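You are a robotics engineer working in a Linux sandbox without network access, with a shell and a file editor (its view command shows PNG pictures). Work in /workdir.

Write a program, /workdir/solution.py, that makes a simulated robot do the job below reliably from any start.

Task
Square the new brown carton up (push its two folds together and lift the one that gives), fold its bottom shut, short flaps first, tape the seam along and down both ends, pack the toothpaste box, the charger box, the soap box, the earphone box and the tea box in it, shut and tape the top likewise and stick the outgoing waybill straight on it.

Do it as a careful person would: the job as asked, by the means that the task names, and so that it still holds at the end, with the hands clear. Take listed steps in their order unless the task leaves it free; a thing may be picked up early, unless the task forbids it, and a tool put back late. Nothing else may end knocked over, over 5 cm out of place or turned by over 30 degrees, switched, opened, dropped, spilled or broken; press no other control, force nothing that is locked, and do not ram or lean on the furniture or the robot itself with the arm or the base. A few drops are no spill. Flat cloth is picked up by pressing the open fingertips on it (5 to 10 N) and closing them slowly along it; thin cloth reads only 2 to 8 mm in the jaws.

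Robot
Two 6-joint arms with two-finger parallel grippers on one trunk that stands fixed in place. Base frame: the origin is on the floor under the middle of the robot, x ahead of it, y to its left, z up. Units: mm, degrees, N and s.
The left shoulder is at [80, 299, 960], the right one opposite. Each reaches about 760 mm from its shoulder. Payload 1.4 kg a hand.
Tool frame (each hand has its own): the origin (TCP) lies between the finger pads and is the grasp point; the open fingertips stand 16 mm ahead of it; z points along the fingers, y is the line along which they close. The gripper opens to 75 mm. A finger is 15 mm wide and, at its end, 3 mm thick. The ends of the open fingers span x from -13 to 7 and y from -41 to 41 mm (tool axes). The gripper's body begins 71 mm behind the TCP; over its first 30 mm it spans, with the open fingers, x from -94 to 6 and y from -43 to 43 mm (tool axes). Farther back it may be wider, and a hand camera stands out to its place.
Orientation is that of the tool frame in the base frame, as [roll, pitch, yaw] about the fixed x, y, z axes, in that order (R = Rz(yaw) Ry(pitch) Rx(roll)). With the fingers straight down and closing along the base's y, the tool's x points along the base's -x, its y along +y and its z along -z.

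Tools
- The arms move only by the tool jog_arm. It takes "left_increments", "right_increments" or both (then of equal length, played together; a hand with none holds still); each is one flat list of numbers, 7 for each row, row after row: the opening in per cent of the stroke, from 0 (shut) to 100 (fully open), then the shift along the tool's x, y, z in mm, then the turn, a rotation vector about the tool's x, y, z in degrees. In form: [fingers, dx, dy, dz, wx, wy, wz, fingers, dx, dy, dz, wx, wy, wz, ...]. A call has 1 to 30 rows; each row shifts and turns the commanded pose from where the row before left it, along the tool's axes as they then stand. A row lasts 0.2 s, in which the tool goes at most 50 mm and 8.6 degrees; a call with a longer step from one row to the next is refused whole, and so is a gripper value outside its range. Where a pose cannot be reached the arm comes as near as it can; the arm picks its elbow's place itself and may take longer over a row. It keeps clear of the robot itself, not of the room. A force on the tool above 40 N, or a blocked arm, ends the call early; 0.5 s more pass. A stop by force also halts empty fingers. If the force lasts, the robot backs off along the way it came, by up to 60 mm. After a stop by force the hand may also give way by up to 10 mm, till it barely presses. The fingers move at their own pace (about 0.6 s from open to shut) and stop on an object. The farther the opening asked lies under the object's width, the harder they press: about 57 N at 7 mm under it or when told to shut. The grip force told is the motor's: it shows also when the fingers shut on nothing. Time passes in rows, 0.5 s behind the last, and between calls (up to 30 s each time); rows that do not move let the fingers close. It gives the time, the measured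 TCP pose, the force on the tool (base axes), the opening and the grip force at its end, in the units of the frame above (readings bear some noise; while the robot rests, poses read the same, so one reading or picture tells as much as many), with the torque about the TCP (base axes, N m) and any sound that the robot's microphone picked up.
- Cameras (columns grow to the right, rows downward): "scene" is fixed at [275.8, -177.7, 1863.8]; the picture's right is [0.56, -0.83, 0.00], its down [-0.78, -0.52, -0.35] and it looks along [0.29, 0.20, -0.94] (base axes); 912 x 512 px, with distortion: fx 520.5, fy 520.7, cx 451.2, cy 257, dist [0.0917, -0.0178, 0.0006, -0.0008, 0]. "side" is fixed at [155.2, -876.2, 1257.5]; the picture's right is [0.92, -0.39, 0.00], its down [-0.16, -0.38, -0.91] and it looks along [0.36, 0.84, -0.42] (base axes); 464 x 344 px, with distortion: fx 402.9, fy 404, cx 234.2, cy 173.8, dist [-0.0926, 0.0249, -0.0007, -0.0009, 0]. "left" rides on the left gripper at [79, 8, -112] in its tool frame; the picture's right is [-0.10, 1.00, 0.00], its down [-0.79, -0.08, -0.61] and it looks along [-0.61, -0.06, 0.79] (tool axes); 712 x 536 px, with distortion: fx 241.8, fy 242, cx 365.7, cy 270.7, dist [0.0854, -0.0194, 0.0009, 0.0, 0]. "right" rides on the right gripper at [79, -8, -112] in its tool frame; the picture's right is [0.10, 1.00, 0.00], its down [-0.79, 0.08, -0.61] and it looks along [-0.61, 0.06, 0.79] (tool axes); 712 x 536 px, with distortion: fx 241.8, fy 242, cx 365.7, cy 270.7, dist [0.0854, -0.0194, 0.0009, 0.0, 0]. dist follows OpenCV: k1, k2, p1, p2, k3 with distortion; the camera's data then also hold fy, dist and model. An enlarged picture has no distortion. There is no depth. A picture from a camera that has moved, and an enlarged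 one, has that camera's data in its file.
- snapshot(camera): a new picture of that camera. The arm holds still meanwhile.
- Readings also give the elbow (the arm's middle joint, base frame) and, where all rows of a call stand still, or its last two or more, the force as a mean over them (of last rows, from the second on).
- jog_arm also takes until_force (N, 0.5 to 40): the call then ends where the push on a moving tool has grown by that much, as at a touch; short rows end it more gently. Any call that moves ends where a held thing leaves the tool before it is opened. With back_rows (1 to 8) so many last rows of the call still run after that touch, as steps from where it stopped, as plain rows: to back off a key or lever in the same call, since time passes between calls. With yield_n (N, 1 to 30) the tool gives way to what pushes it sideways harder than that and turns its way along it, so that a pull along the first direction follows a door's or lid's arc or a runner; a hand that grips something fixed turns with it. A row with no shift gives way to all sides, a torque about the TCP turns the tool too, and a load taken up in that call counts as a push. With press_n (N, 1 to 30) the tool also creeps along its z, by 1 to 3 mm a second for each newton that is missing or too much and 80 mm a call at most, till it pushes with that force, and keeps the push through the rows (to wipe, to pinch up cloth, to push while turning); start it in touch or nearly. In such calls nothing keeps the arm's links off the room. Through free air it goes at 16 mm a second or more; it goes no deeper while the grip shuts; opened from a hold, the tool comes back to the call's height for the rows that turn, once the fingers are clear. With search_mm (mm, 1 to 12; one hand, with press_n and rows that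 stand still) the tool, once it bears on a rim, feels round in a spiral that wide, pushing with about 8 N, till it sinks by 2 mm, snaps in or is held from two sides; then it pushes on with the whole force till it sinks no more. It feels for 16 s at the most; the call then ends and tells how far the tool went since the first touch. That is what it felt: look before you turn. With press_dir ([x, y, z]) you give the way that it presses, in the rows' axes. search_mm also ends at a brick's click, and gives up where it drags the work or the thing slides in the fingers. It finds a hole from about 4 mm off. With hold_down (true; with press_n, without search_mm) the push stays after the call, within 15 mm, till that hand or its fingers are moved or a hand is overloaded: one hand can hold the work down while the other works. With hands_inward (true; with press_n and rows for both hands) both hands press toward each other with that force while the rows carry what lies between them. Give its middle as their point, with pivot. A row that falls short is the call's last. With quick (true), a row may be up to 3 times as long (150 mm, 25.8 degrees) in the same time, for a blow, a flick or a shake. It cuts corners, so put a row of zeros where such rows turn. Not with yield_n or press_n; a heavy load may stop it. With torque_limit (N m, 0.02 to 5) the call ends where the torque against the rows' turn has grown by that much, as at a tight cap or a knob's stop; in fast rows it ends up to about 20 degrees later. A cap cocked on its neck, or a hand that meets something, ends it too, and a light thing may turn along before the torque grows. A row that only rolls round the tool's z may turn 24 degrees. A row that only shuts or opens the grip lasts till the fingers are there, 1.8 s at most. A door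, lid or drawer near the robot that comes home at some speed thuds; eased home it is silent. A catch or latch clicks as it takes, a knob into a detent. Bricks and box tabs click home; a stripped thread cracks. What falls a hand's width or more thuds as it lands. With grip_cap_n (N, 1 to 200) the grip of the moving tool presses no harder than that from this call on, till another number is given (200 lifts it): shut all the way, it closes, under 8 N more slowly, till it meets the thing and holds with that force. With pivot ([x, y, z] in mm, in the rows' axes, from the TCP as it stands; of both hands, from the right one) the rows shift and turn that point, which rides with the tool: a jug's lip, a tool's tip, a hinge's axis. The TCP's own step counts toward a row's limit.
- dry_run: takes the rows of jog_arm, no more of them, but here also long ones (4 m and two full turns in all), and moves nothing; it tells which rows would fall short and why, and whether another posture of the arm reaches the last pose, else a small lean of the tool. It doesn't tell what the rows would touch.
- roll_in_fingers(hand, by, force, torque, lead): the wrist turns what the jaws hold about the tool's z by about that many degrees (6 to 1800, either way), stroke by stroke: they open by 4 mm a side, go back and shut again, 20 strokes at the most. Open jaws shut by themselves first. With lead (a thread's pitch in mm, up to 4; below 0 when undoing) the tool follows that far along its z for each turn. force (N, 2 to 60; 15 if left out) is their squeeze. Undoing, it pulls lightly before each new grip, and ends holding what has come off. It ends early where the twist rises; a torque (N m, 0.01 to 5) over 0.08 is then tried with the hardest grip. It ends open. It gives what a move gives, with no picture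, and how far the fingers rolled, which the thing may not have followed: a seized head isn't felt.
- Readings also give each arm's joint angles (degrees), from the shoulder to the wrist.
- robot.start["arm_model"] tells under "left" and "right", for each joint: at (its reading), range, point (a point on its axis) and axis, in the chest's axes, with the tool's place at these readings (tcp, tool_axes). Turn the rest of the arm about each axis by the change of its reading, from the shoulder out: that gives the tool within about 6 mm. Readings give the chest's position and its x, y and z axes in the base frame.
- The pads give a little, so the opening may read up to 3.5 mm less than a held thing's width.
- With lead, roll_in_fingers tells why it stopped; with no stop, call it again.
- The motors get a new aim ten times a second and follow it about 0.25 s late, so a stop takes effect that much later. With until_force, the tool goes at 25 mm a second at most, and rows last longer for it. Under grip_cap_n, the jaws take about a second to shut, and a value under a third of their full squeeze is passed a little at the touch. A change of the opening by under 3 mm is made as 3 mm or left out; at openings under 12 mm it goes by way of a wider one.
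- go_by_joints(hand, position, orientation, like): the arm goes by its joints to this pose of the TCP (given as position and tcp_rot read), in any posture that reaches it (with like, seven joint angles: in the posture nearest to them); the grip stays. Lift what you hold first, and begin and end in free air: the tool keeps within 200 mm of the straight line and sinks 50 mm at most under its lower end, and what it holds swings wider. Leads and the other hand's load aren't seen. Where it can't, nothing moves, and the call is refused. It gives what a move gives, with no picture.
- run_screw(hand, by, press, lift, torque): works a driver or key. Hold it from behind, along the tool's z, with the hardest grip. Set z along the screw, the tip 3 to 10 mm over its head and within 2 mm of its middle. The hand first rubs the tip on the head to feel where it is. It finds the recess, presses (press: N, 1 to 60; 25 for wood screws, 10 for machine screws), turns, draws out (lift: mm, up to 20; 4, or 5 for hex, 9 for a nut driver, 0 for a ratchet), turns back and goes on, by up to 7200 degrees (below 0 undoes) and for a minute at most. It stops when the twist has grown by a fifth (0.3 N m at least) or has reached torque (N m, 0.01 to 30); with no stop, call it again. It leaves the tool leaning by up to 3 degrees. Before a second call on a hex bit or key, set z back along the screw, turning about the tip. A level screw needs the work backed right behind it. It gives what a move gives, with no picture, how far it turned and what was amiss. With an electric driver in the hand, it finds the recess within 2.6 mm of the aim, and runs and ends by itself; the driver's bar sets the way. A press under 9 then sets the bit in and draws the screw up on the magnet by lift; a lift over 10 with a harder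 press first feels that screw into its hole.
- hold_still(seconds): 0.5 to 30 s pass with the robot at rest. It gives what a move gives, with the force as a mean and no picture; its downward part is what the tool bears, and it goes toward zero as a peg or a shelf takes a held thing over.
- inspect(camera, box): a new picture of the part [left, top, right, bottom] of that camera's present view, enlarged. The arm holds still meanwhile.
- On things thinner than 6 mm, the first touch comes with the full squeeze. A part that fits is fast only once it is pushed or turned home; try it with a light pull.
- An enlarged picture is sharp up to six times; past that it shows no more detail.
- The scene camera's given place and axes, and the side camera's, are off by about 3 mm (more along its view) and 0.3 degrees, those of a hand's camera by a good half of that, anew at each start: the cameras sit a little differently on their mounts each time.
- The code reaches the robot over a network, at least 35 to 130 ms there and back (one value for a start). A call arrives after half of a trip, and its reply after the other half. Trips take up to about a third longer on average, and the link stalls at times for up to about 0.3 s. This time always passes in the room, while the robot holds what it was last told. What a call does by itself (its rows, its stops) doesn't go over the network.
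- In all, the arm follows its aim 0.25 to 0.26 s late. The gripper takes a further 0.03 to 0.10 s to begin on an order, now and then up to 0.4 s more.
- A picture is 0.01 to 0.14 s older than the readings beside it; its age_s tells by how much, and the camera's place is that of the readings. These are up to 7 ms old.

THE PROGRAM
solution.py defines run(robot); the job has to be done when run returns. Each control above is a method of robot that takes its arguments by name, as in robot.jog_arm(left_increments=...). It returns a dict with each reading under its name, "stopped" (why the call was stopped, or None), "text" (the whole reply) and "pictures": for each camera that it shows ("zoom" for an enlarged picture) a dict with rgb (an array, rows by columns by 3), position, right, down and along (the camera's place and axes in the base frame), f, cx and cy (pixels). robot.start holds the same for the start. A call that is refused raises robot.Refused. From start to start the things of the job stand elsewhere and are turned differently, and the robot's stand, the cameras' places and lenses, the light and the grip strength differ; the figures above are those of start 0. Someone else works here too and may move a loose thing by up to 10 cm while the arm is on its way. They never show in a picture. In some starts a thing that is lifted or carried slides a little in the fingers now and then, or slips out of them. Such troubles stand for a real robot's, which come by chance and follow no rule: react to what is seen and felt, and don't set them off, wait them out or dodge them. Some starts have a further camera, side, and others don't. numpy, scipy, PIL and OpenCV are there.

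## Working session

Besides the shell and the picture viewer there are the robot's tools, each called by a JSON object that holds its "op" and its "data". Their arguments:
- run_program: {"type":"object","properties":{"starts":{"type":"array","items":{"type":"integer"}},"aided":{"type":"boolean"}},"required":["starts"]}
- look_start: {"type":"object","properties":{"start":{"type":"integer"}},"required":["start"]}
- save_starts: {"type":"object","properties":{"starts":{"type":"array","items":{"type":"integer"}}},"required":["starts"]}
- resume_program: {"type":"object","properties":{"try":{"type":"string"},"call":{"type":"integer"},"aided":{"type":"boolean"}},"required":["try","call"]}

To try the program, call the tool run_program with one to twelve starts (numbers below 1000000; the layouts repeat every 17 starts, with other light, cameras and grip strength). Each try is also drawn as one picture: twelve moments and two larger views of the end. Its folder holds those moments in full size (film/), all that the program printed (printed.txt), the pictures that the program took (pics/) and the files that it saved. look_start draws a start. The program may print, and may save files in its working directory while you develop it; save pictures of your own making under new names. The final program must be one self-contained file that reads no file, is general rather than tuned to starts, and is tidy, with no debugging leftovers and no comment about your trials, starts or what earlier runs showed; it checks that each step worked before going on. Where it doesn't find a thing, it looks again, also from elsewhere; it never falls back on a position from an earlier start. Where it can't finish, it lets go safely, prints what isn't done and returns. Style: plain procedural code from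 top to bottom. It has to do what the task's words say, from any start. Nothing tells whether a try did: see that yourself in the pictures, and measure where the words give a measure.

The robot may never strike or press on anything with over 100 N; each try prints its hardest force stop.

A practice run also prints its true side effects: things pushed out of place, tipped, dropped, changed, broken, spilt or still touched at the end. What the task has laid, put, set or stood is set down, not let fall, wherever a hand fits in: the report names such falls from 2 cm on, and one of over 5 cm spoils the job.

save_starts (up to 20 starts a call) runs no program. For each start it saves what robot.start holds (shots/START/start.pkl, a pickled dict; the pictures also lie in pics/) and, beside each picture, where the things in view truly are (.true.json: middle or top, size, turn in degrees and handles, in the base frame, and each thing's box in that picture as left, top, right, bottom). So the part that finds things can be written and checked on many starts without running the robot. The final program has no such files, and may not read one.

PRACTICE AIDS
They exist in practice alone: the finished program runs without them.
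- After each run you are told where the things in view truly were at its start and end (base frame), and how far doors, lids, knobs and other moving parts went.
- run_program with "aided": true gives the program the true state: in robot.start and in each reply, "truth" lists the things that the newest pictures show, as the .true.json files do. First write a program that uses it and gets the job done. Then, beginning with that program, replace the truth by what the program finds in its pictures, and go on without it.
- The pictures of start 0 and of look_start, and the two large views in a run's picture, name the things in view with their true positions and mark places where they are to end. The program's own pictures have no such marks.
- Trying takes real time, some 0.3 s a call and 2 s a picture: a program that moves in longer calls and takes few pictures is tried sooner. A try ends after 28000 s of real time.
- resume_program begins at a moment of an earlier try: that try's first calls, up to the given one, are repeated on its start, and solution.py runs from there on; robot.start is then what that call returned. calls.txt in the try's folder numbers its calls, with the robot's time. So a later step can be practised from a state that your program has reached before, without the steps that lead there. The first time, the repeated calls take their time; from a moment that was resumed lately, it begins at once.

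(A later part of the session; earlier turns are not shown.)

```bash
cd /workdir; cat src/c_carton.py src/c_room.py src/i_pick.py src/k_pack.py; cat t19.py
```

```text
# ---------------------------------------------------------------- the carton's model
# Its frame lies in its middle: x along the long walls, z towards the end that is being worked on.
# Walls and flaps are numbered short +x, short -x, long +y, long -y; flaps 4 to 7 are at the other end.

TABLE = 750.0
LENGTH, WIDTH, BOARD, FLAP = 220.0, 150.0, 3.5, 75.5
HALF_HEIGHT = (47.0, 47.0, 50.5, 50.5)
HALF_SPAN = (WIDTH / 2, WIDTH / 2, LENGTH / 2, LENGTH / 2)
LID = 54.0


def carton(T, corner=90.0, flaps=np.zeros(8)):
    return dict(pose=T, corner=corner, flaps=np.array(flaps, float))


def with_folds(box, flaps, fold):
    folds = box['flaps'].copy()
    folds[list(flaps)] = fold
    return {**box, 'flaps': folds}


def wall_frame(k, corner=90.0):
    """In the middle of a wall's inner face: x along the wall, y outward."""
    half_turn = pose(np.zeros(3), rot(Z, 180 * (k % 2)))
    if k < 2:
        return half_turn @ pose(LENGTH / 2 * X, rot(Z, corner - 180))
    return half_turn @ pose(rot(Z, corner) @ X * WIDTH / 2)


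def flap_frame(k, fold, corner=90.0):
    """In the middle of a flap's crease, on its inner face: x along the crease, y outward, z to its edge."""
    end = pose(np.zeros(3), rot(Y, 180 * (k // 4)))
    return wall_frame(k % 4, corner) @ end @ pose(HALF_HEIGHT[k % 4] * Z, rot(X, fold))


def panels(box):
    """The four walls and eight flaps, as blocks."""
    found = []
    for k in range(4):
        T = box['pose'] @ wall_frame(k, box['corner'])
        found.append((xf(T, Y * BOARD / 2), T[:3, :3], np.array([HALF_SPAN[k], BOARD / 2, HALF_HEIGHT[k]])))
    for k in range(8):
        T = box['pose'] @ flap_frame(k, box['flaps'][k], box['corner'])
        found.append((xf(T, [0, BOARD / 2, FLAP / 2]), T[:3, :3], np.array([HALF_SPAN[k % 4] - 2.5, BOARD / 2, FLAP / 2])))
    return found


CUBE = np.array([[i, j, k] for i in (-1, 1) for j in (-1, 1) for k in (-1, 1)], float)


def corners(blocks):
    return np.array([middle + (CUBE * half) @ turn.T for middle, turn, half in blocks])


def set_down(box, spot, turn, lift=0.0):
    """The carton turned thus, with its middle over the spot and its lowest point `lift` over the table."""
    lowest = corners(panels({**box, 'pose': pose(np.zeros(3), turn)}))[..., 2].min()
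    return {**box, 'pose': pose([spot[0], spot[1], TABLE + lift - lowest], turn)}


def on_face(frame, turn, at, tip):
    """The tool pose with this rotation whose fingertip rests on a panel's outer face, at its point (x, z)."""
    reach = np.abs(frame[:3, 1] @ turn) @ [7.5, 2.5, 0]
    return placed(xf(frame, [at[0], BOARD + reach, at[1]]), turn, tip)


# ---------------------------------------------------------------- the room

# A thing's parts: where they lie in its frame, their length, width and top, and their colour beside the table's.
SHAPES = {
    'toothpaste box': [dict(at=(0, 0), size=(145, 40, 34), colour=(-0.42, 0.06, -0.1))],
    'charger box': [dict(at=(0, 0), size=(75, 52, 34), colour=(0.14, 0.08, 0.25))],
    'soap box': [dict(at=(0, 0), size=(80, 52, 30), colour=(0.56, 0.24, -0.25))],
    'earphone box': [dict(at=(0, 0), size=(72, 50, 28), colour=(0.14, 0.09, -0.95))],
    'tea box': [dict(at=(0, 0), size=(68, 50, 40), colour=(-0.25, -0.28, -0.25))],
    'gun': [dict(at=(0, 0), size=(130, 22, 43), colour=(-0.22, 0.46, -0.4)),
            dict(at=(124.5, 27.4), size=(108, 108, 52), colour=(0.58, -0.5, -0.25), round=True),
            dict(at=(124.5, 27.4), size=(76, 76, 54), colour=(-0.2, 0.45, -0.35), round=True)],
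    'feeder': [dict(at=(0, 0), size=(105, 118, 75), colour=(0.1, 0.17, -0.95)),
               dict(at=(-36, 0), size=(94, 60, 75), colour=(0.14, 0.08, 0.2))],
}
GUN_HEAD = dict(at=(160, -18), size=(168, 60, 52))
BOXES = [name for name in SHAPES if name.endswith('box')]
WEIGHTS = {'gun': (3.3, (115, 10, 23)), **{name: (0.7, (0, 0, 17)) for name in BOXES}}
THINGS = {}
PARKED = {hand: pose([200, 300 * SIDE[hand], 1010], lean()) for hand in HANDS}
ROOM = [block([21, 0, 798], 0, [300, 900, 100]), block([6, 0, 813], 0, [300, 900, 100]), block([-50, 0, 1300], 0, [70, 70, 900]),
        block([60, 300, 920], 0, [100, 100, 160]), block([60, -300, 920], 0, [100, 100, 160]),
        block([700, 0, TABLE - 50], 0, [1100, 3000, 100])]
ANYTHING = block([700, 0, TABLE], 0, [1100, 3000, 156])


def bulk(name, T):
    """The blocks that a thing fills when it lies at T."""
    parts = SHAPES[name][:2] + [GUN_HEAD] * (name == 'gun')
    return [(xf(T, [*part['at'], part['size'][2] / 2]), T[:3, :3], np.array(part['size']) / 2) for part in parts]


def surroundings(*but):
    """Everything that an arm has to keep clear of, but for the things named."""
    blocks = ROOM + STATE['walls'] + [part for name, T in THINGS.items() if name not in but for part in bulk(name, T)]
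    return blocks if 'carton' in but else blocks + panels(STATE['carton'])


def apart(blocks, others):
    """How far upright blocks stay from other ones, seen from above; below zero where they overlap."""
    gaps = [1e3]
    for middle, turn, half in blocks:
        for other_middle, other_turn, other_half in others:
            ways = np.r_[turn.T[:2], other_turn.T[:2]]
            gaps.append((np.abs(ways @ (middle - other_middle)) - np.abs(ways @ turn) @ half - np.abs(ways @ other_turn) @ other_half).max())
    return min(gaps)


def room_for(blocks):
    return apart(blocks, [part for name, T in THINGS.items() for part in bulk(name, T)])


def choose(what, options, scores):
    best = int(np.argmax(scores))
    print(what, round(scores[best]), options[best] if np.ndim(options[best]) < 2 else best)
    if scores[best] < -2:
        fail(f'no room to {what}')
    return options[best]


def park(hand, opening=None):
    travel(hand, PARKED[hand], surroundings(), opening)


def bring(poses, opening):
    """Takes both hands to their poses, first the one whose place is the freer."""
    first, second = sorted(poses, key=lambda hand: -clearance(hand, solve(hand, poses[hand]), [], 40, None, other_arm(hand))[0])
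    if clearance(first, solve(first, poses[first]), [], 40, None, other_arm(first))[0] < 15:
        park(second)
    for hand in (first, second):
        travel(hand, poses[hand], surroundings(), opening[hand] if isinstance(opening, dict) else opening)
    settle(*poses)


# ---------------------------------------------------------------- picking and placing

def find_near(name, views, reach):
    """Looks for a thing round its known place. Tells how far it has moved, or None if it is not seen."""
    old = THINGS[name]
    yaw = heading(old[:3, 0])
    score, T = search(name, views, old[:2, 3], (reach, reach), yaw + np.arange(-40, 41, 8) if name in ('gun', 'feeder') else yaw + np.arange(-90, 90, 9))
    print('  near', name, round(score, 2), (T[:2, 3] - old[:2, 3]).round(), round(wrap(heading(T[:3, 0]) - yaw)))
    if score < 0.3:
        return None
    THINGS[name] = sharpen(SHAPES[name], T, views)
    return np.linalg.norm(THINGS[name][:2, 3] - old[:2, 3]) + abs(wrap(heading(THINGS[name][:3, 0]) - yaw))


def find_thing(name, hand):
    """Finds a thing exactly with a hand's camera, looking again from elsewhere while it is not seen."""
    views = []
    for choice in range(4):
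        middle = corners(bulk(name, THINGS[name])).mean((0, 1))
        views += look_from(hand, middle, (260, 300, 340), surroundings(), choice)
        if find_near(name, views + [look('scene')] * (choice > 0), 130 + 40 * choice) is not None:
            return
    fail(f'the {name} is not to be seen')


def held_balls(name, grip):
    """Balls, in the tool's frame, that fill a thing held thus."""
    balls = []
    for middle, _, half in bulk(name, np.eye(4)):
        radius = min(half[1], half[2]) + 2
        counts = np.ceil(half[:2] / radius).astype(int)
        xs, ys = (np.linspace(-1, 1, count) * max(side - radius, 0) for count, side in zip(counts, half))
        balls += [(*xf(inv(grip), middle + [x, y, 0]), radius) for x in xs for y in ys]
    return np.array(balls)


def pick(hand, name, best_grip, opening=100):
    """Takes a thing by the grip that suits where it lies, and lifts it. Gives that grip, in the thing's frame."""
    width = SHAPES[name][0]['size'][1]
    for _ in range(4):
        find_thing(name, hand)
        grip = best_grip()
        travel(hand, lifted(hand, 85, THINGS[name] @ grip), surroundings(), opening)
        known = THINGS[name]
        if (find_near(name, [look(hand), look('scene')], 130) or 0) > 25:
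            continue
        THINGS[name] = known
        follow(15, **{hand: lifted(hand, 45, known @ grip)})
        settle(hand)
        follow(10, **{hand: known @ grip})
        settle(hand)
        fingers(5, **{hand: 0})
        print('  gap', finger_gap(hand), off_aim(hand).round(1))
        if abs(finger_gap(hand) + 1.5 - width) < 5:
            weight, centre = WEIGHTS[name]
            ARM[hand].update(held=held_balls(name, grip), weight=[(weight * Z, xf(inv(grip), centre))])
            del THINGS[name]
            follow(12, **{hand: lifted(hand, 70)})
            return grip
        fingers(4, **{hand: opening})
        follow(15, **{hand: lifted(hand, 85)})
    fail(f'the {name} cannot be gripped')


def let_go(hand, opening):
    ARM[hand].update(held=None, weight=[], point=TIP, trim=np.zeros(6))
    send({hand: [command(hand, ARM[hand]['q'])] * 2})
    fingers(4, **{hand: opening})


def put(hand, name, T, grip):
    """Sets the held thing down on the table at T."""
    travel(hand, lifted(hand, 45, T @ grip), surroundings())
    settle(hand)
    follow(8, **{hand: T @ grip})
    let_go(hand, 90)
    THINGS[name] = T
    follow(15, **{hand: lifted(hand, 85)})


# ---------------------------------------------------------------- packing

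# Where each box goes: along the carton, across it, and how high above its floor. The left short flap keeps room to be bent in.
SLOTS = {'toothpaste box': (-18, -40, 0), 'charger box': (-56, 36, 0), 'soap box': (34, 36, 0),
         'earphone box': (-16, 34, 34), 'tea box': (-18, -38, 34)}


def box_grip(name, along, slant, spin, roll=0):
    """Across a box, in its frame. Rolled fingers go as deep as the table lets the lower one."""
    height = SHAPES[name][0]['size'][2]
    return placed([along, 0, max(height - 27 + abs(slant) / 3, 3 + 35 * abs(sin(roll)) + 8 * abs(sin(slant)))],
                  rot(X, roll) @ rot(Y, -slant) @ lean(spin=spin), TIP)


def in_slot(name):
    """The box as it is set down in the carton, leaning towards the middle, where the hand has room."""
    s, y, z = SLOTS[name]
    lift = SHAPES[name][0]['size'][1] / 2 * sin(9)
    return STATE['carton']['pose'] @ pose([s, y, z + lift - HALF_HEIGHT[0]], rot(X, 9 * np.sign(y)))


def packing_grips(name):
    """The grips on a box, and how much room each leaves the hand in the carton."""
    grips = np.array([box_grip(name, along, slant, spin) for along in range(-18, 19, 6) for slant in range(-25, 26, 5) for spin in (0, 180)])
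    ways = [[in_slot(name) @ grip, shift(z=40) @ in_slot(name) @ grip] for grip in grips]
    return grips, rate('left', ways, ROOM + panels(STATE['carton'])[:8], 60) - np.abs(grips[:, 0, 3]) / 20


def taking(T, grips):
    """How well the left hand gets at a box that lies at T with each of these grips, from its better end."""
    return [rate('left', [[end @ grip, lifted('left', 60, end @ grip)] for grip in grips], surroundings(*BOXES), 75)
            for end in (T, T @ pose(np.zeros(3), rot(Z, 180)))]


def best_of(what, name, grips, scores):
    """The best grip on a box; the box's known pose is turned end for end where that suits it."""
    both = overall(np.array(taking(THINGS[name], grips)), scores)
    end, k = choose(what, list(np.ndindex(both.shape)), both.ravel())
    THINGS[name] = THINGS[name] @ pose(np.zeros(3), rot(Z, 180 * end))
    return grips[k]


def bring_near(name):
    """Moves a box that lies awkwardly to a free place from which it can be packed."""
    options = [(slant, spin, roll) for slant in range(-60, 61, 10) for spin in (0, 180) for roll in range(-24, 25, 4)]
    grips = np.array([box_grip(name, 0, *option) for option in options])
    grip = pick('left', name, lambda: best_of('fetch a box', name, grips, [12 - abs(roll) / 3 - abs(slant) / 30 for slant, _, roll in options]))
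    slant, spin, _ = options[int(np.argmin(np.abs(grips - grip).sum((1, 2))))]
    level = box_grip(name, 0, slant, spin)
    grips, scores = packing_grips(name)
    places = [pose([x, y, TABLE], rot(Z, yaw)) for x in range(int(STATE['front']) + 60, 521, 30) for y in range(130, 431, 30) for yaw in range(0, 360, 30)]
    fits = rate('left', [[T @ level, lifted('left', 60, T @ level), T @ grips[np.argmax(scores)]] for T in places], surroundings(), 75)
    for k in np.flatnonzero(fits > 0):
        fits[k] = overall(fits[k], room_for(bulk(name, places[k])) - 15)
    put('left', name, choose('put a box down', places, fits), level)


def way_in(low, held):
    """Poses, from above the flaps down to this one, that keep the hand and the box clear of the carton."""
    C, way = STATE['carton']['pose'], [low]
    body = xf(low, [0, 0, -100])
    steps = [(tilt, along) for tilt in range(0, 16, 3) for along in range(-18, 19, 6)]
    for rise in (30, 35, 35, 35, 35, 40):
        body = xf(way[-1], [0, 0, -100])
        tries = np.array([placed(body + C[:3, :3] @ [along, 0, rise], rot(C[:3, 1], tilt) @ way[-1][:3, :3], [0, 0, -100]) for tilt, along in steps])
        scores = np.minimum(rate('left', tries[:, None], ROOM + panels(STATE['carton'])[:8], 60, held), 16)
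        way.append(choose('enter the carton', tries, scores - [tilt / 6 + abs(along) / 12 for tilt, along in steps]))
    return way[::-1]


def pack_box(name):
    grips, scores = packing_grips(name)
    if np.minimum(taking(THINGS[name], grips), scores).max() < min(8, scores.max() - 2):
        bring_near(name)
    grip = pick('left', name, lambda: best_of('pack a box', name, grips, scores))
    way = way_in(in_slot(name) @ grip, ARM['left']['held'])
    travel('left', way[0], surroundings())
    settle('left')
    report('above')
    for stations in (way[1:3], way[3:5], way[5:6]):
        follow(10, 4, left=stations)
        settle('left', within=2.5)
    follow(6, left=way[-1])
    report('in')
    let_go('left', (SHAPES[name][0]['size'][1] + 10) / 0.75)
    follow(10, 4, left=way[::-1])
    report('out')


def pack():
    for name in SLOTS:
        pack_box(name)
        save(name[:3])
    park('left')
import sys; sys.path.insert(0,'/workdir/dev')
from fake import *
for L in map(int,sys.argv[1:]):
    r=fake(L);site=work_site();LOG.clear();t0=time.time()
    STATE['carton']=set_down(carton(np.eye(4),92,[0]*4+[90]*4),site[:2],rot(Z,site[2]))
    for n in SLOTS:
        LOG.append('|')
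        try:pack_box(n)
        except RuntimeError as e:LOG.append('<'+str(e)+'>');ARM['left'].update(held=None,weight=[]);THINGS.pop(n,0)
    o=' '.join(LOG)
    import re
    o=re.sub(r'(enter:-?\d+ ?)+',lambda m:'in:%d '%min(map(int,re.findall(r'-?\d+',m.group(0)))),o)
    print(L,o,round(time.time()-t0))
```

```bash
cd /workdir; cat src/d_see.py src/e_find.py
```

```text
# ---------------------------------------------------------------- pictures

CAMERA_AT = np.array([79.0, 0, -112])
TABLE_GREEN = np.array([-0.19, -0.17])
SIGHT = unit(np.array([-0.26, 0, 1]))


def take_view(camera, picture):
    place = pose(picture['position'], np.array([picture['right'], picture['down'], picture['along']]).T)
    lens = np.array([[picture['f'], 0, picture['cx']], [0, picture.get('fy', picture['f']), picture['cy']], [0, 0, 1]])
    view = dict(camera=camera, rgb=picture['rgb'], lens=lens, dist=np.array(picture.get('dist', np.zeros(5)), float), place=place,
                arms=[as_obstacle(hand, joints(hand), finger_gap(hand), ARM[hand]['held']) for hand in HANDS if hand != camera])
    if camera in HANDS:
        view.update(q=joints(camera), gap=finger_gap(camera), place=inv(reading(camera)) @ place)
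    return view


def look(camera, point=None, radius=200):
    """A new picture; enlarged about a point, if one is given."""
    robot, whole = STATE['robot'], STATE['whole'].get(camera)
    if camera in HANDS:
        wait(0.6)
    if point is not None and whole is not None:
        whole = {**whole, 'q': joints(camera)} if camera in HANDS else whole
        size = np.array(whole['rgb'].shape[1::-1])
        half = radius * whole['lens'][0, 0] / np.linalg.norm(view_pose(whole)[:3, 3] - point) * size / size[1]
        middle = np.clip(project(whole, point)[0], half, size - half)
        if (half < size / 2).all():
            box = np.r_[middle - half, middle + half].astype(int).tolist()
            return take_view(camera, note(robot.inspect(camera=camera, box=box))['pictures']['zoom'])
    STATE['whole'][camera] = take_view(camera, note(robot.snapshot(camera=camera))['pictures'][camera])
    return STATE['whole'][camera]


def view_pose(view):
    if view['camera'] in HANDS:
        return tool_pose(view['camera'], view['q']) @ pose(ARM[view['camera']]['errors'][9:]) @ view['place']
    error = STATE['scene error']
    return pose(view['place'][:3, 3] + error[:3], from_vector(error[3:]) @ view['place'][:3, :3])


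def project(view, points):
    """The pixels at which points are seen; far outside the picture for those that lie beside or behind the camera."""
    x, y, z = xf(inv(view_pose(view)), np.reshape(points, (-1, 3))).T
    ahead = z > 0.5 * np.hypot(x, y)
    x, y = x / np.where(ahead, z, 1e9), y / np.where(ahead, z, 1e9)
    r, (k1, k2, p1, p2, _) = x * x + y * y, view['dist']
    grow = 1 + k1 * r + k2 * r * r
    flat = np.c_[x * grow + 2 * p1 * x * y + p2 * (r + 2 * x * x), y * grow + 2 * p2 * x * y + p1 * (r + 2 * y * y), np.ones(len(x))]
    return np.where(ahead[:, None], flat @ view['lens'][:2].T, -1e4)


def sight_lines(view, pixels):
    """The directions, in the camera's axes, in which these pixels look."""
    if len(pixels) == 0:
        return np.zeros((0, 3))
    flat = cv2.undistortPoints(np.array(pixels, float).reshape(-1, 1, 2), view['lens'], view['dist'])[:, 0]
    return unit(np.c_[flat, np.ones(len(flat))])


def on_plane(view, pixels, height):
    T = view_pose(view)
    rays = sight_lines(view, pixels) @ T[:3, :3].T
    return T[:3, 3] + rays * (height - T[2, 3]) / np.minimum(rays[:, 2:], -1e-3)


def sample(view, image, points, outside=0):
    """What an image that goes with this view shows at points in space, laid out in rows and columns."""
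    pixels = project(view, points).reshape(points.shape[:2] + (2,)).astype('f4')
    return cv2.remap(image.astype('f4'), pixels, None, cv2.INTER_LINEAR, borderValue=(outside,) * 3)


def grid(frame, xs, ys):
    return xf(frame, np.stack(np.meshgrid(xs, ys, [0.0], indexing='ij'), -1)[:, :, 0])


def tint(view):
    """For each pixel, how much redder, bluer and brighter it is than the table, as logarithms."""
    if 'tint' not in view:
        red, green, blue = np.log(cv2.GaussianBlur(view['rgb'].astype('f4'), (0, 0), 0.8) + 4).transpose(2, 0, 1)
        colour = np.dstack([red - green, blue - green, green])
        if view['camera'] not in STATE['table colour']:
            seen = sample(view, colour, grid(shift(z=TABLE), np.arange(330, 620, 6), np.arange(-500, 500, 6))).reshape(-1, 3)
            seen = seen[(seen[:, 2] > 3.9) & (np.abs(seen[:, :2] - TABLE_GREEN).max(1) < 0.14)]
            alike = (np.abs(seen[::8, None, :2] - seen[:, :2]).max(2) < 0.025)
            STATE['table colour'][view['camera']] = np.median(seen[alike[np.argmax(alike.sum(1))]], 0)
        view['tint'] = (colour - STATE['table colour'][view['camera']]).transpose(2, 0, 1)
    return view['tint']


def is_table(view, within=0.11):
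    red, blue, light = tint(view)
    return (np.hypot(red, blue) < within) & (light > -1.1)


def is_brown(view):
    red, blue, light = tint(view)
    return (red > 0.18) & (blue < -0.08) & (np.abs(red - blue - 0.58) < 0.25) & (light > -1.6)


def grow(mask, by):
    """Widens a mask by so many pixels, or narrows it."""
    disc = cv2.getStructuringElement(cv2.MORPH_ELLIPSE, (2 * abs(by) + 1,) * 2)
    return (cv2.dilate if by > 0 else cv2.erode)(mask.astype('u1'), disc) > 0


def patches(mask, least):
    """The connected parts of a mask that have at least so many pixels, the largest first."""
    _, labels, stats, _ = cv2.connectedComponentsWithStats(mask.astype('u1'), connectivity=4)
    return [labels == k for k in 1 + np.argsort(-stats[1:, 4]) if stats[k, 4] >= least]


def outline(view, inside, thing, most=160):
    """Sight lines along the border of `inside`, where it runs between the thing and the bare table."""
    border = grow(inside, 1) & ~grow(inside, -1) & grow(grow(is_table(view), -1), 4) & grow(thing, 3)
    pixels = np.argwhere(border)[:, ::-1]
    return view, sight_lines(view, np.random.default_rng(0).permutation(pixels)[:most])


def ray_gaps(outlines, blocks):
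    """By how much each sight line misses the blocks; below zero, how deep it runs through them."""
    places = [view_pose(view) for view, _ in outlines]
    origins = np.concatenate([np.tile(T[:3, 3], (len(lines), 1)) for T, (_, lines) in zip(places, outlines)])
    rays = np.concatenate([lines @ T[:3, :3].T for T, (_, lines) in zip(places, outlines)])
    middles, turns, halves = map(np.array, zip(*blocks))
    along, one, two = rays @ turns, [1, 2, 0], [2, 0, 1]
    reach = halves[:, None, one] * np.abs(along[..., two]) + halves[:, None, two] * np.abs(along[..., one])
    gaps = np.abs(np.cross((origins - middles[:, None]) @ turns, along)) - reach
    return (gaps / np.sqrt(np.maximum(1 - along ** 2, 1e-6))).max(2).min(0)


def fit(gaps, guess, leeway, scales=(12, 4, 1.5)):
    """The values near the guess that make the gaps small, outliers aside, and the gaps that remain."""
    guess, leeway = np.array(guess, float), np.array(leeway, float)

    def errors(change, scale):
        miss = gaps(guess + change * leeway) / scale
        return np.r_[np.sign(miss) * np.sqrt(np.log1p(miss ** 2)) / 3, change]

    change = np.zeros(len(guess))
    for scale in scales:
        change = least_squares(errors, change, args=(scale,), ftol=1e-3, xtol=1e-3, max_nfev=15).x
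    return guess + change * leeway, gaps(guess + change * leeway)


def viewpoints(hand, target, distances, blocks):
    """Hand poses, and their postures, that show the target from these distances."""
    turns = [lean(towards, tilt, towards - yaw) for towards in range(-180, 180, 30) for tilt in range(0, 61, 15)
             for yaw in range(-90, 91, 30) if tilt or not towards]
    poses = np.array([placed(target - distance * turn @ SIGHT, turn, CAMERA_AT) for turn in turns for distance in distances])
    poses = poses[(margin(posture(hand, poses)) > 10) & (poses[:, 0] @ np.r_[CAMERA_AT, 1] > min(target[0] - 90, 230))]
    if len(poses):
        poses = poses[clearance(hand, posture(hand, poses), blocks, 75, ARM[hand]['held'], other_arm(hand)) > 30]
    return poses, posture(hand, poses)


# ---------------------------------------------------------------- finding the things

def flat_carton(x, y, seam):
    return set_down(carton(np.eye(4), 2.0), (x, y), rot(Z, seam) @ rot(X, -90))


def carton_outline(view, box, leeway):
    """The outline of the brown patches that lie where the carton is expected."""
    expected = np.zeros(view['rgb'].shape[:2], 'u1')
    for middle, turn, half in panels(box):
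        pixels = project(view, middle + (CUBE * (half + leeway)) @ turn.T)
        if (pixels[:, 0] > -1e4).all():
            cv2.fillConvexPoly(expected, cv2.convexHull(pixels.astype('i4')), 1)
    return outline(view, tint(view)[0] - tint(view)[1] > 0.28, is_brown(view) & (expected > 0))


def spot_flat_carton(view):
    """Where the large brown sheet lies, and the heading of its length."""
    points = grid(shift(z=TABLE + 8), np.arange(100, 800, 4), np.arange(-450, 450, 4))
    brown = grow(grow(grow(sample(view, is_brown(view), points) > 0.5, 2), -14), 12)
    for patch in patches(brown, 2500)[:1]:
        (x, y), (a, b), angle = cv2.minAreaRect(points[patch][:, :2].astype('f4'))
        spot = [x, y, (angle + 45) % 90 + 45]
        seen = [carton_outline(view, flat_carton(*spot), 50)]
        spot, gaps = fit(lambda p: ray_gaps(seen, panels(flat_carton(*p))), spot, [50, 50, 10], (25, 8, 3))
        if (np.abs(gaps) < 4).sum() > 70:
            return spot
    return None


def seam_heading(box):
    return heading(box['pose'][:3, 0])


def fit_carton(views, flaps, corner, leeway):
    """The carton that best explains its outline in these views, and the share of the outline that it explains."""
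    box = STATE['carton']
    tilt = rot(Z, -seam_heading(box)) @ box['pose'][:3, :3]
    seen = [carton_outline(view, box, leeway + 30) for view in views]

    def model(values):
        return set_down(with_folds({**box, 'corner': values[3]}, flaps, values[4:]), values[:2], rot(Z, values[2]) @ tilt)

    best = 0, box
    for offset in ((0, 0), (1, 0), (0, 1), (-1, 0), (0, -1)):
        if best[0] < 0.88 and sum(len(lines) for _, lines in seen) > 40:
            guess = np.r_[box['pose'][:2, 3] + leeway * np.array(offset), seam_heading(box), box['corner'], box['flaps'][list(flaps)]]
            values, gaps = fit(lambda p: ray_gaps(seen, panels(model(p))), guess,
                               np.r_[leeway, leeway, leeway / 3, corner, [15] * len(flaps)], (20, 7, 2.5))
            best = max(best, (np.mean(np.abs(gaps) < 3), model(values)), key=lambda found: found[0])
    return best


def find_carton(flaps=(), corner=1.0, leeway=30):
    """Corrects the carton's place, its corner angle and these flaps; while they do not fit its outline, looks from elsewhere too."""
    middle = STATE['carton']['pose'][:3, 3]
    for attempt, hands in enumerate(((), (), ('left',), HANDS)):
        views = []
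        for hand in hands:
            views += look_from(hand, middle, (380, 420, 460), surroundings() + [block(middle, 0, [420, 420, 260])], attempt)
            park(hand)
        share, box = fit_carton(views + [look('scene', middle, 280 + 30 * attempt)], flaps, corner, leeway + 35 * attempt)
        print('  found', box['pose'][:2, 3].round(), round(seam_heading(box), 1), round(box['corner'], 1), box['flaps'].round(), round(share, 2))
        if share > 0.8 - 0.07 * attempt:
            STATE['carton'] = box
            return
    fail('the carton is not to be seen as it should stand')


def carton_moved():
    """Tells whether the carton's outline has left its known place; if so, finds it again with the arms away."""
    box = STATE['carton']
    seen = carton_outline(look('scene', box['pose'][:3, 3], 280), box, 110)
    if len(seen[1]) < 25 or np.mean(np.abs(ray_gaps([seen], panels(box))) < 6) > 0.6:
        return False
    for hand in HANDS:
        follow(**{hand: shift(z=40) @ ARM[hand]['aim']})
        park(hand)
    find_carton(leeway=110)
    return True


def unhidden(view, points):
    """How much a view counts at each point: nothing where an arm is in the way, little where it looks askew."""
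    T = view_pose(view)
    rays = unit(points - T[:3, 3])
    clear = np.ones(view['rgb'].shape[:2], 'u1')
    for middles, radii in view['arms']:
        sizes = (radii + 10) * view['lens'][0, 0] / np.linalg.norm(middles - T[:3, 3], axis=1)
        for pixel, size in zip(project(view, middles).astype(int).tolist(), sizes):
            cv2.circle(clear, pixel, int(size), 0, -1)
    weight = sample(view, clear, points) * rays[..., 2] ** 4
    if view['camera'] in HANDS:
        x, y, z = np.moveaxis(rays @ (T @ inv(view['place']))[:3, :3], -1, 0)
        between = (np.abs(y) < (view['gap'] / 2 - 6) / 160 * np.hypot(x, z)) & (x > -1.3 * z)
        weight *= (x > -0.55 * z) | (np.abs(y) > (view['gap'] / 2 + 24) / 72 * np.abs(x)) | between
    else:
        weight *= points[..., 0] > 190
    return weight


def likeness(views, points, colour):
    """How much the views agree that this colour is seen at each point."""
    total, weights = 0, 0.05
    for view in views:
        weight = unhidden(view, points)
        seen = cv2.GaussianBlur(sample(view, tint(view).transpose(1, 2, 0), points), (0, 0), 1.2)
        spread = np.array([0.07, 0.06, 0.45]) + 0.3 * np.abs(colour)
        total, weights = total + weight * np.exp(-(((seen - colour) / spread) ** 2).sum(2) / 2), weights + weight
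    return total / weights


def covers(part, points, margin=0):
    x, y = np.moveaxis(np.abs(points[..., :2] - part['at']), -1, 0)
    length, width = np.array(part['size'][:2]) / 2 + margin
    return np.hypot(x, y) < length if part.get('round') else (x < length) & (y < width)


def search(name, views, middle, reach, yaws=range(-90, 90, 10)):
    """Where a thing's colours are seen best with bare table round them, and how well."""
    parts, span = SHAPES[name], 4 * (max(abs(part['at'][0]) + part['size'][0] // 2 for part in SHAPES[name]) // 4 + 7)
    xs, ys = (np.arange(m - r - span, m + r + span, 4.0) for m, r in zip(middle, reach))
    maps = [likeness(views, grid(shift(z=TABLE + part['size'][2]), xs, ys), part['colour']) for part in parts]
    maps.append(likeness(views, grid(shift(z=TABLE + 15), xs, ys), np.zeros(3)))
    best, inner = (-1, None), int(span // 4)
    for yaw in yaws:
        local = grid(pose(np.zeros(3), rot(Z, -yaw)), *[np.arange(-span, span + 1, 4)] * 2)
        masks = [covers(part, local, -4) & ~np.any([covers(top, local) for top in parts[k + 1:]] + [local[..., 2] > 0], 0)
                 for k, part in enumerate(parts)]
        masks.append(np.any([covers(part, local, 24) for part in parts], 0) & ~np.any([covers(part, local, 8) for part in parts], 0))
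        means = [cv2.filter2D(image, -1, mask / mask.sum())[inner:-inner, inner:-inner] for image, mask in zip(maps, masks)]
        score = np.prod(np.maximum(means, 0), 0) ** (1 / len(means))
        i, j = np.unravel_index(np.argmax(score), score.shape)
        if score[i, j] > best[0]:
            best = score[i, j], pose([xs[i + inner], ys[j + inner], TABLE], rot(Z, yaw))
    return best


def rim(part):
    """Points along the edge of a part's top, and the directions that lead outward there."""
    length, width, height = part['size']
    if part.get('round'):
        outward = np.array([rot(Z, angle) @ X for angle in range(0, 360, 10)])
        points = outward * length / 2
    else:
        sides = [(s * X, Y, length, width) for s in (-1, 1)] + [(s * Y, X, width, length) for s in (-1, 1)]
        outward = np.repeat([side[0] for side in sides], 12, 0)
        points = np.array([out * far / 2 + t * along * wide for out, along, far, wide in sides for t in np.linspace(-0.44, 0.44, 12)])
    return points + [*part['at'], height], outward


def sharpen(parts, T, views):
    """Shifts and turns a pose until the edges of the parts' tops lie on the edges in the pictures."""
    points, outward = map(np.concatenate, zip(*map(rim, parts)))
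    weights = [unhidden(view, xf(T, points)[None]) for view in views]
    for step, turn in ((2.5, 3), (1.2, 1.5), (0.5, 0.6)):
        tries = [T @ pose([step * x, step * y, 0], rot(Z, turn * w)) for x in range(-3, 4) for y in range(-3, 4) for w in range(-3, 4)]
        sides = [np.array([xf(M, points + s * (0.7 + 0.7 * step) * outward) for M in tries]) for s in (-1, 1)]
        score = 0
        for view, weight in zip(views, weights):
            if weight.mean() > 0.3 * max(map(np.mean, weights)):
                inside, outside = (sample(view, tint(view).transpose(1, 2, 0), side) for side in sides)
                score = score + (np.tanh(np.linalg.norm((inside - outside) * [3, 3, 1], axis=2)) * weight).sum(1)
        T = tries[int(np.argmax(score))]
    return T


def unknown_things(near):
    """What the arms keep clear of while they do not know what stands on the table."""
    return ROOM + [ANYTHING, block([near + 500, 0, TABLE], 0, [500, 3000, 560]),
                   block([500, 650, 1000], 0, [1500, 300, 1000]), block([100, 500, 1021], 0, [300, 110, 50])]


def calibrate(views, spot):
    """Finds the errors of the arms and of the scene camera with which all views agree on the flat carton."""
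    def gaps(values):
        STATE['scene error'], ARM['left']['errors'], ARM['right']['errors'] = np.split(values[3:], [6, 18])
        return ray_gaps(seen, panels(flat_carton(*values[:3])))

    start = np.r_[spot, np.zeros(30)]
    leeway = np.r_[30, 30, 5, [3] * 3, [0.3] * 3, ([1.0] * 6 + [2.5] * 3 + [2, 2, 3]) * 2]
    seen = [carton_outline(view, flat_carton(*spot), 45) for view in views]
    values, left = fit(gaps, start, leeway, (25, 8, 3, 1.5))
    if np.median(np.abs(left)) > 3:
        fail('the cameras do not agree on where the carton lies')
    for hand in HANDS:
        ARM[hand]['aim'] = tool_pose(hand, ARM[hand]['q'])
    return values[:3]


def find_room(views):
    """Finds the table's front edge, the wall with the door on the left, and the card that stands behind the carton."""
    xs, ys = np.arange(100, 1100, 4), np.arange(-500, 700, 4)
    points = grid(shift(z=TABLE), xs, ys)
    bare = likeness(views, points, np.zeros(3)) > 0.3
    front = xs[np.argmax(bare.sum(1) > 40)]
    left = ys[::-1][np.argmax(bare[(xs > front) & (xs < front + 600)].sum(0)[::-1] > 25)]
    STATE.update(front=front, left=left)
    STATE['walls'] = [block([500, left + 150, 1000], 0, [1500, 300, 1000]), block([front - 130, left, 1021], 0, [260, 120, 50])]
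    x, y = STATE['carton']['pose'][:2, 3]
    solid = grow(grow(~bare & (points[..., 0] > x + 200) & (np.abs(points[..., 1] - y) < 420), -12), 12)
    foot = np.c_[xs[np.argmax(solid, 0)], ys][solid.any(0)]
    near, slope = np.median(foot[np.abs(foot[:, 1] - y) < 100, 0]), 0
    (near, slope), gaps = fit(lambda p: foot[:, 0] - p[0] - p[1] * (foot[:, 1] - y), [near, slope], [100, 0.3], (20, 6))
    foot = foot[np.abs(gaps) < 15]
    card = pose(np.r_[(foot[0] + foot[-1]) / 2, TABLE], rot(Z, -np.degrees(np.arctan(slope))) @ rot(Y, 30))
    STATE['walls'].append((xf(card, [50, 0, 170]), card[:3, :3], np.array([50, np.linalg.norm(foot[-1] - foot[0]) / 2 + 10, 170])))


def tour(hand, middle, blocks):
    """Pictures of the flat carton from postures that differ as much as they can."""
    poses, q = viewpoints(hand, middle, (280, 330, 400), blocks)
    chosen = [int(np.argmax(margin(q)))]
    for _ in range(6):
        chosen.append(int(np.argmax(np.linalg.norm((q[:, None] - q[chosen]) * [2, 1.5, 1.5, 1, 1, 0.6], axis=2).min(1))))
    views = []
    for k in sorted(chosen, key=lambda k: q[k, 5]):
        travel(hand, poses[k], blocks)
        views.append(look(hand))
    return views


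def look_from(hand, target, distances, blocks, choice=0):
    """A picture of the target from as straight above as the arm easily gets, or from a lesser choice of place."""
    poses, q = viewpoints(hand, target, distances, blocks)
    if len(poses) == 0:
        return []
    steep = -(poses[:, :3, :3] @ SIGHT)[:, 2]
    order = np.argsort(np.abs(q - ARM[hand]['q']).max(1) / 300 - steep - np.minimum(margin(q), 25) / 200)
    travel(hand, poses[order[7 * choice % len(order)]], blocks)
    return [look(hand)]


def look_round(views):
    """Adds pictures from the hands of those parts of the table that the arms hid from the scene camera."""
    x = STATE['carton']['pose'][0, 3]
    points = grid(shift(z=TABLE + 35), np.arange(STATE['front'] - 20, x + 260, 10), np.arange(-540, STATE['left'] - 30, 10))
    tried = np.zeros(points.shape[:2], bool)
    for _ in range(7):
        unseen = (np.max([unhidden(view, points) for view in views], 0) < 0.5) & ~tried
        depth = cv2.distanceTransform(np.pad(unseen, 1).astype('u1'), cv2.DIST_L2, 3)[1:-1, 1:-1]
        if depth.max() < 2.9:
            break
        target = points.reshape(-1, 3)[np.argmax(depth)]
        tried |= np.linalg.norm(points - target, axis=2) < 50
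        views += look_from(HANDS[int(target[1] < 0)], target, (340, 290), ROOM + STATE['walls'] + [ANYTHING])


def survey():
    """Calibrates arms and cameras on the flat carton, and finds everything on the table."""
    for hand in HANDS:
        travel(hand, PARKED[hand], unknown_things(330), 100)
    for _ in range(3):
        whole = look('scene')
        spot = spot_flat_carton(whole)
        if spot is not None:
            break
    else:
        fail('the flat carton is not to be seen')
    blocks, middle = unknown_things(spot[0]), np.r_[spot[:2], TABLE]
    close, wide = [look('scene', middle, 240)], [whole]
    for hand in HANDS:
        close += tour(hand, middle, blocks)
        travel(hand, PARKED[hand], blocks)
    STATE['carton'] = flat_carton(*calibrate(close, spot))
    find_room(wide + close)
    look_round(wide)
    find_room(wide + close)
    for name in SHAPES:
        score, T = search(name, wide, (500, 0), (340, 660))
        print(name, round(score, 2))
        if score > 0.25:
            THINGS[name] = sharpen(SHAPES[name], T, wide)
    for hand in HANDS:
        park(hand)
    STATE['views'] = close, wide
```

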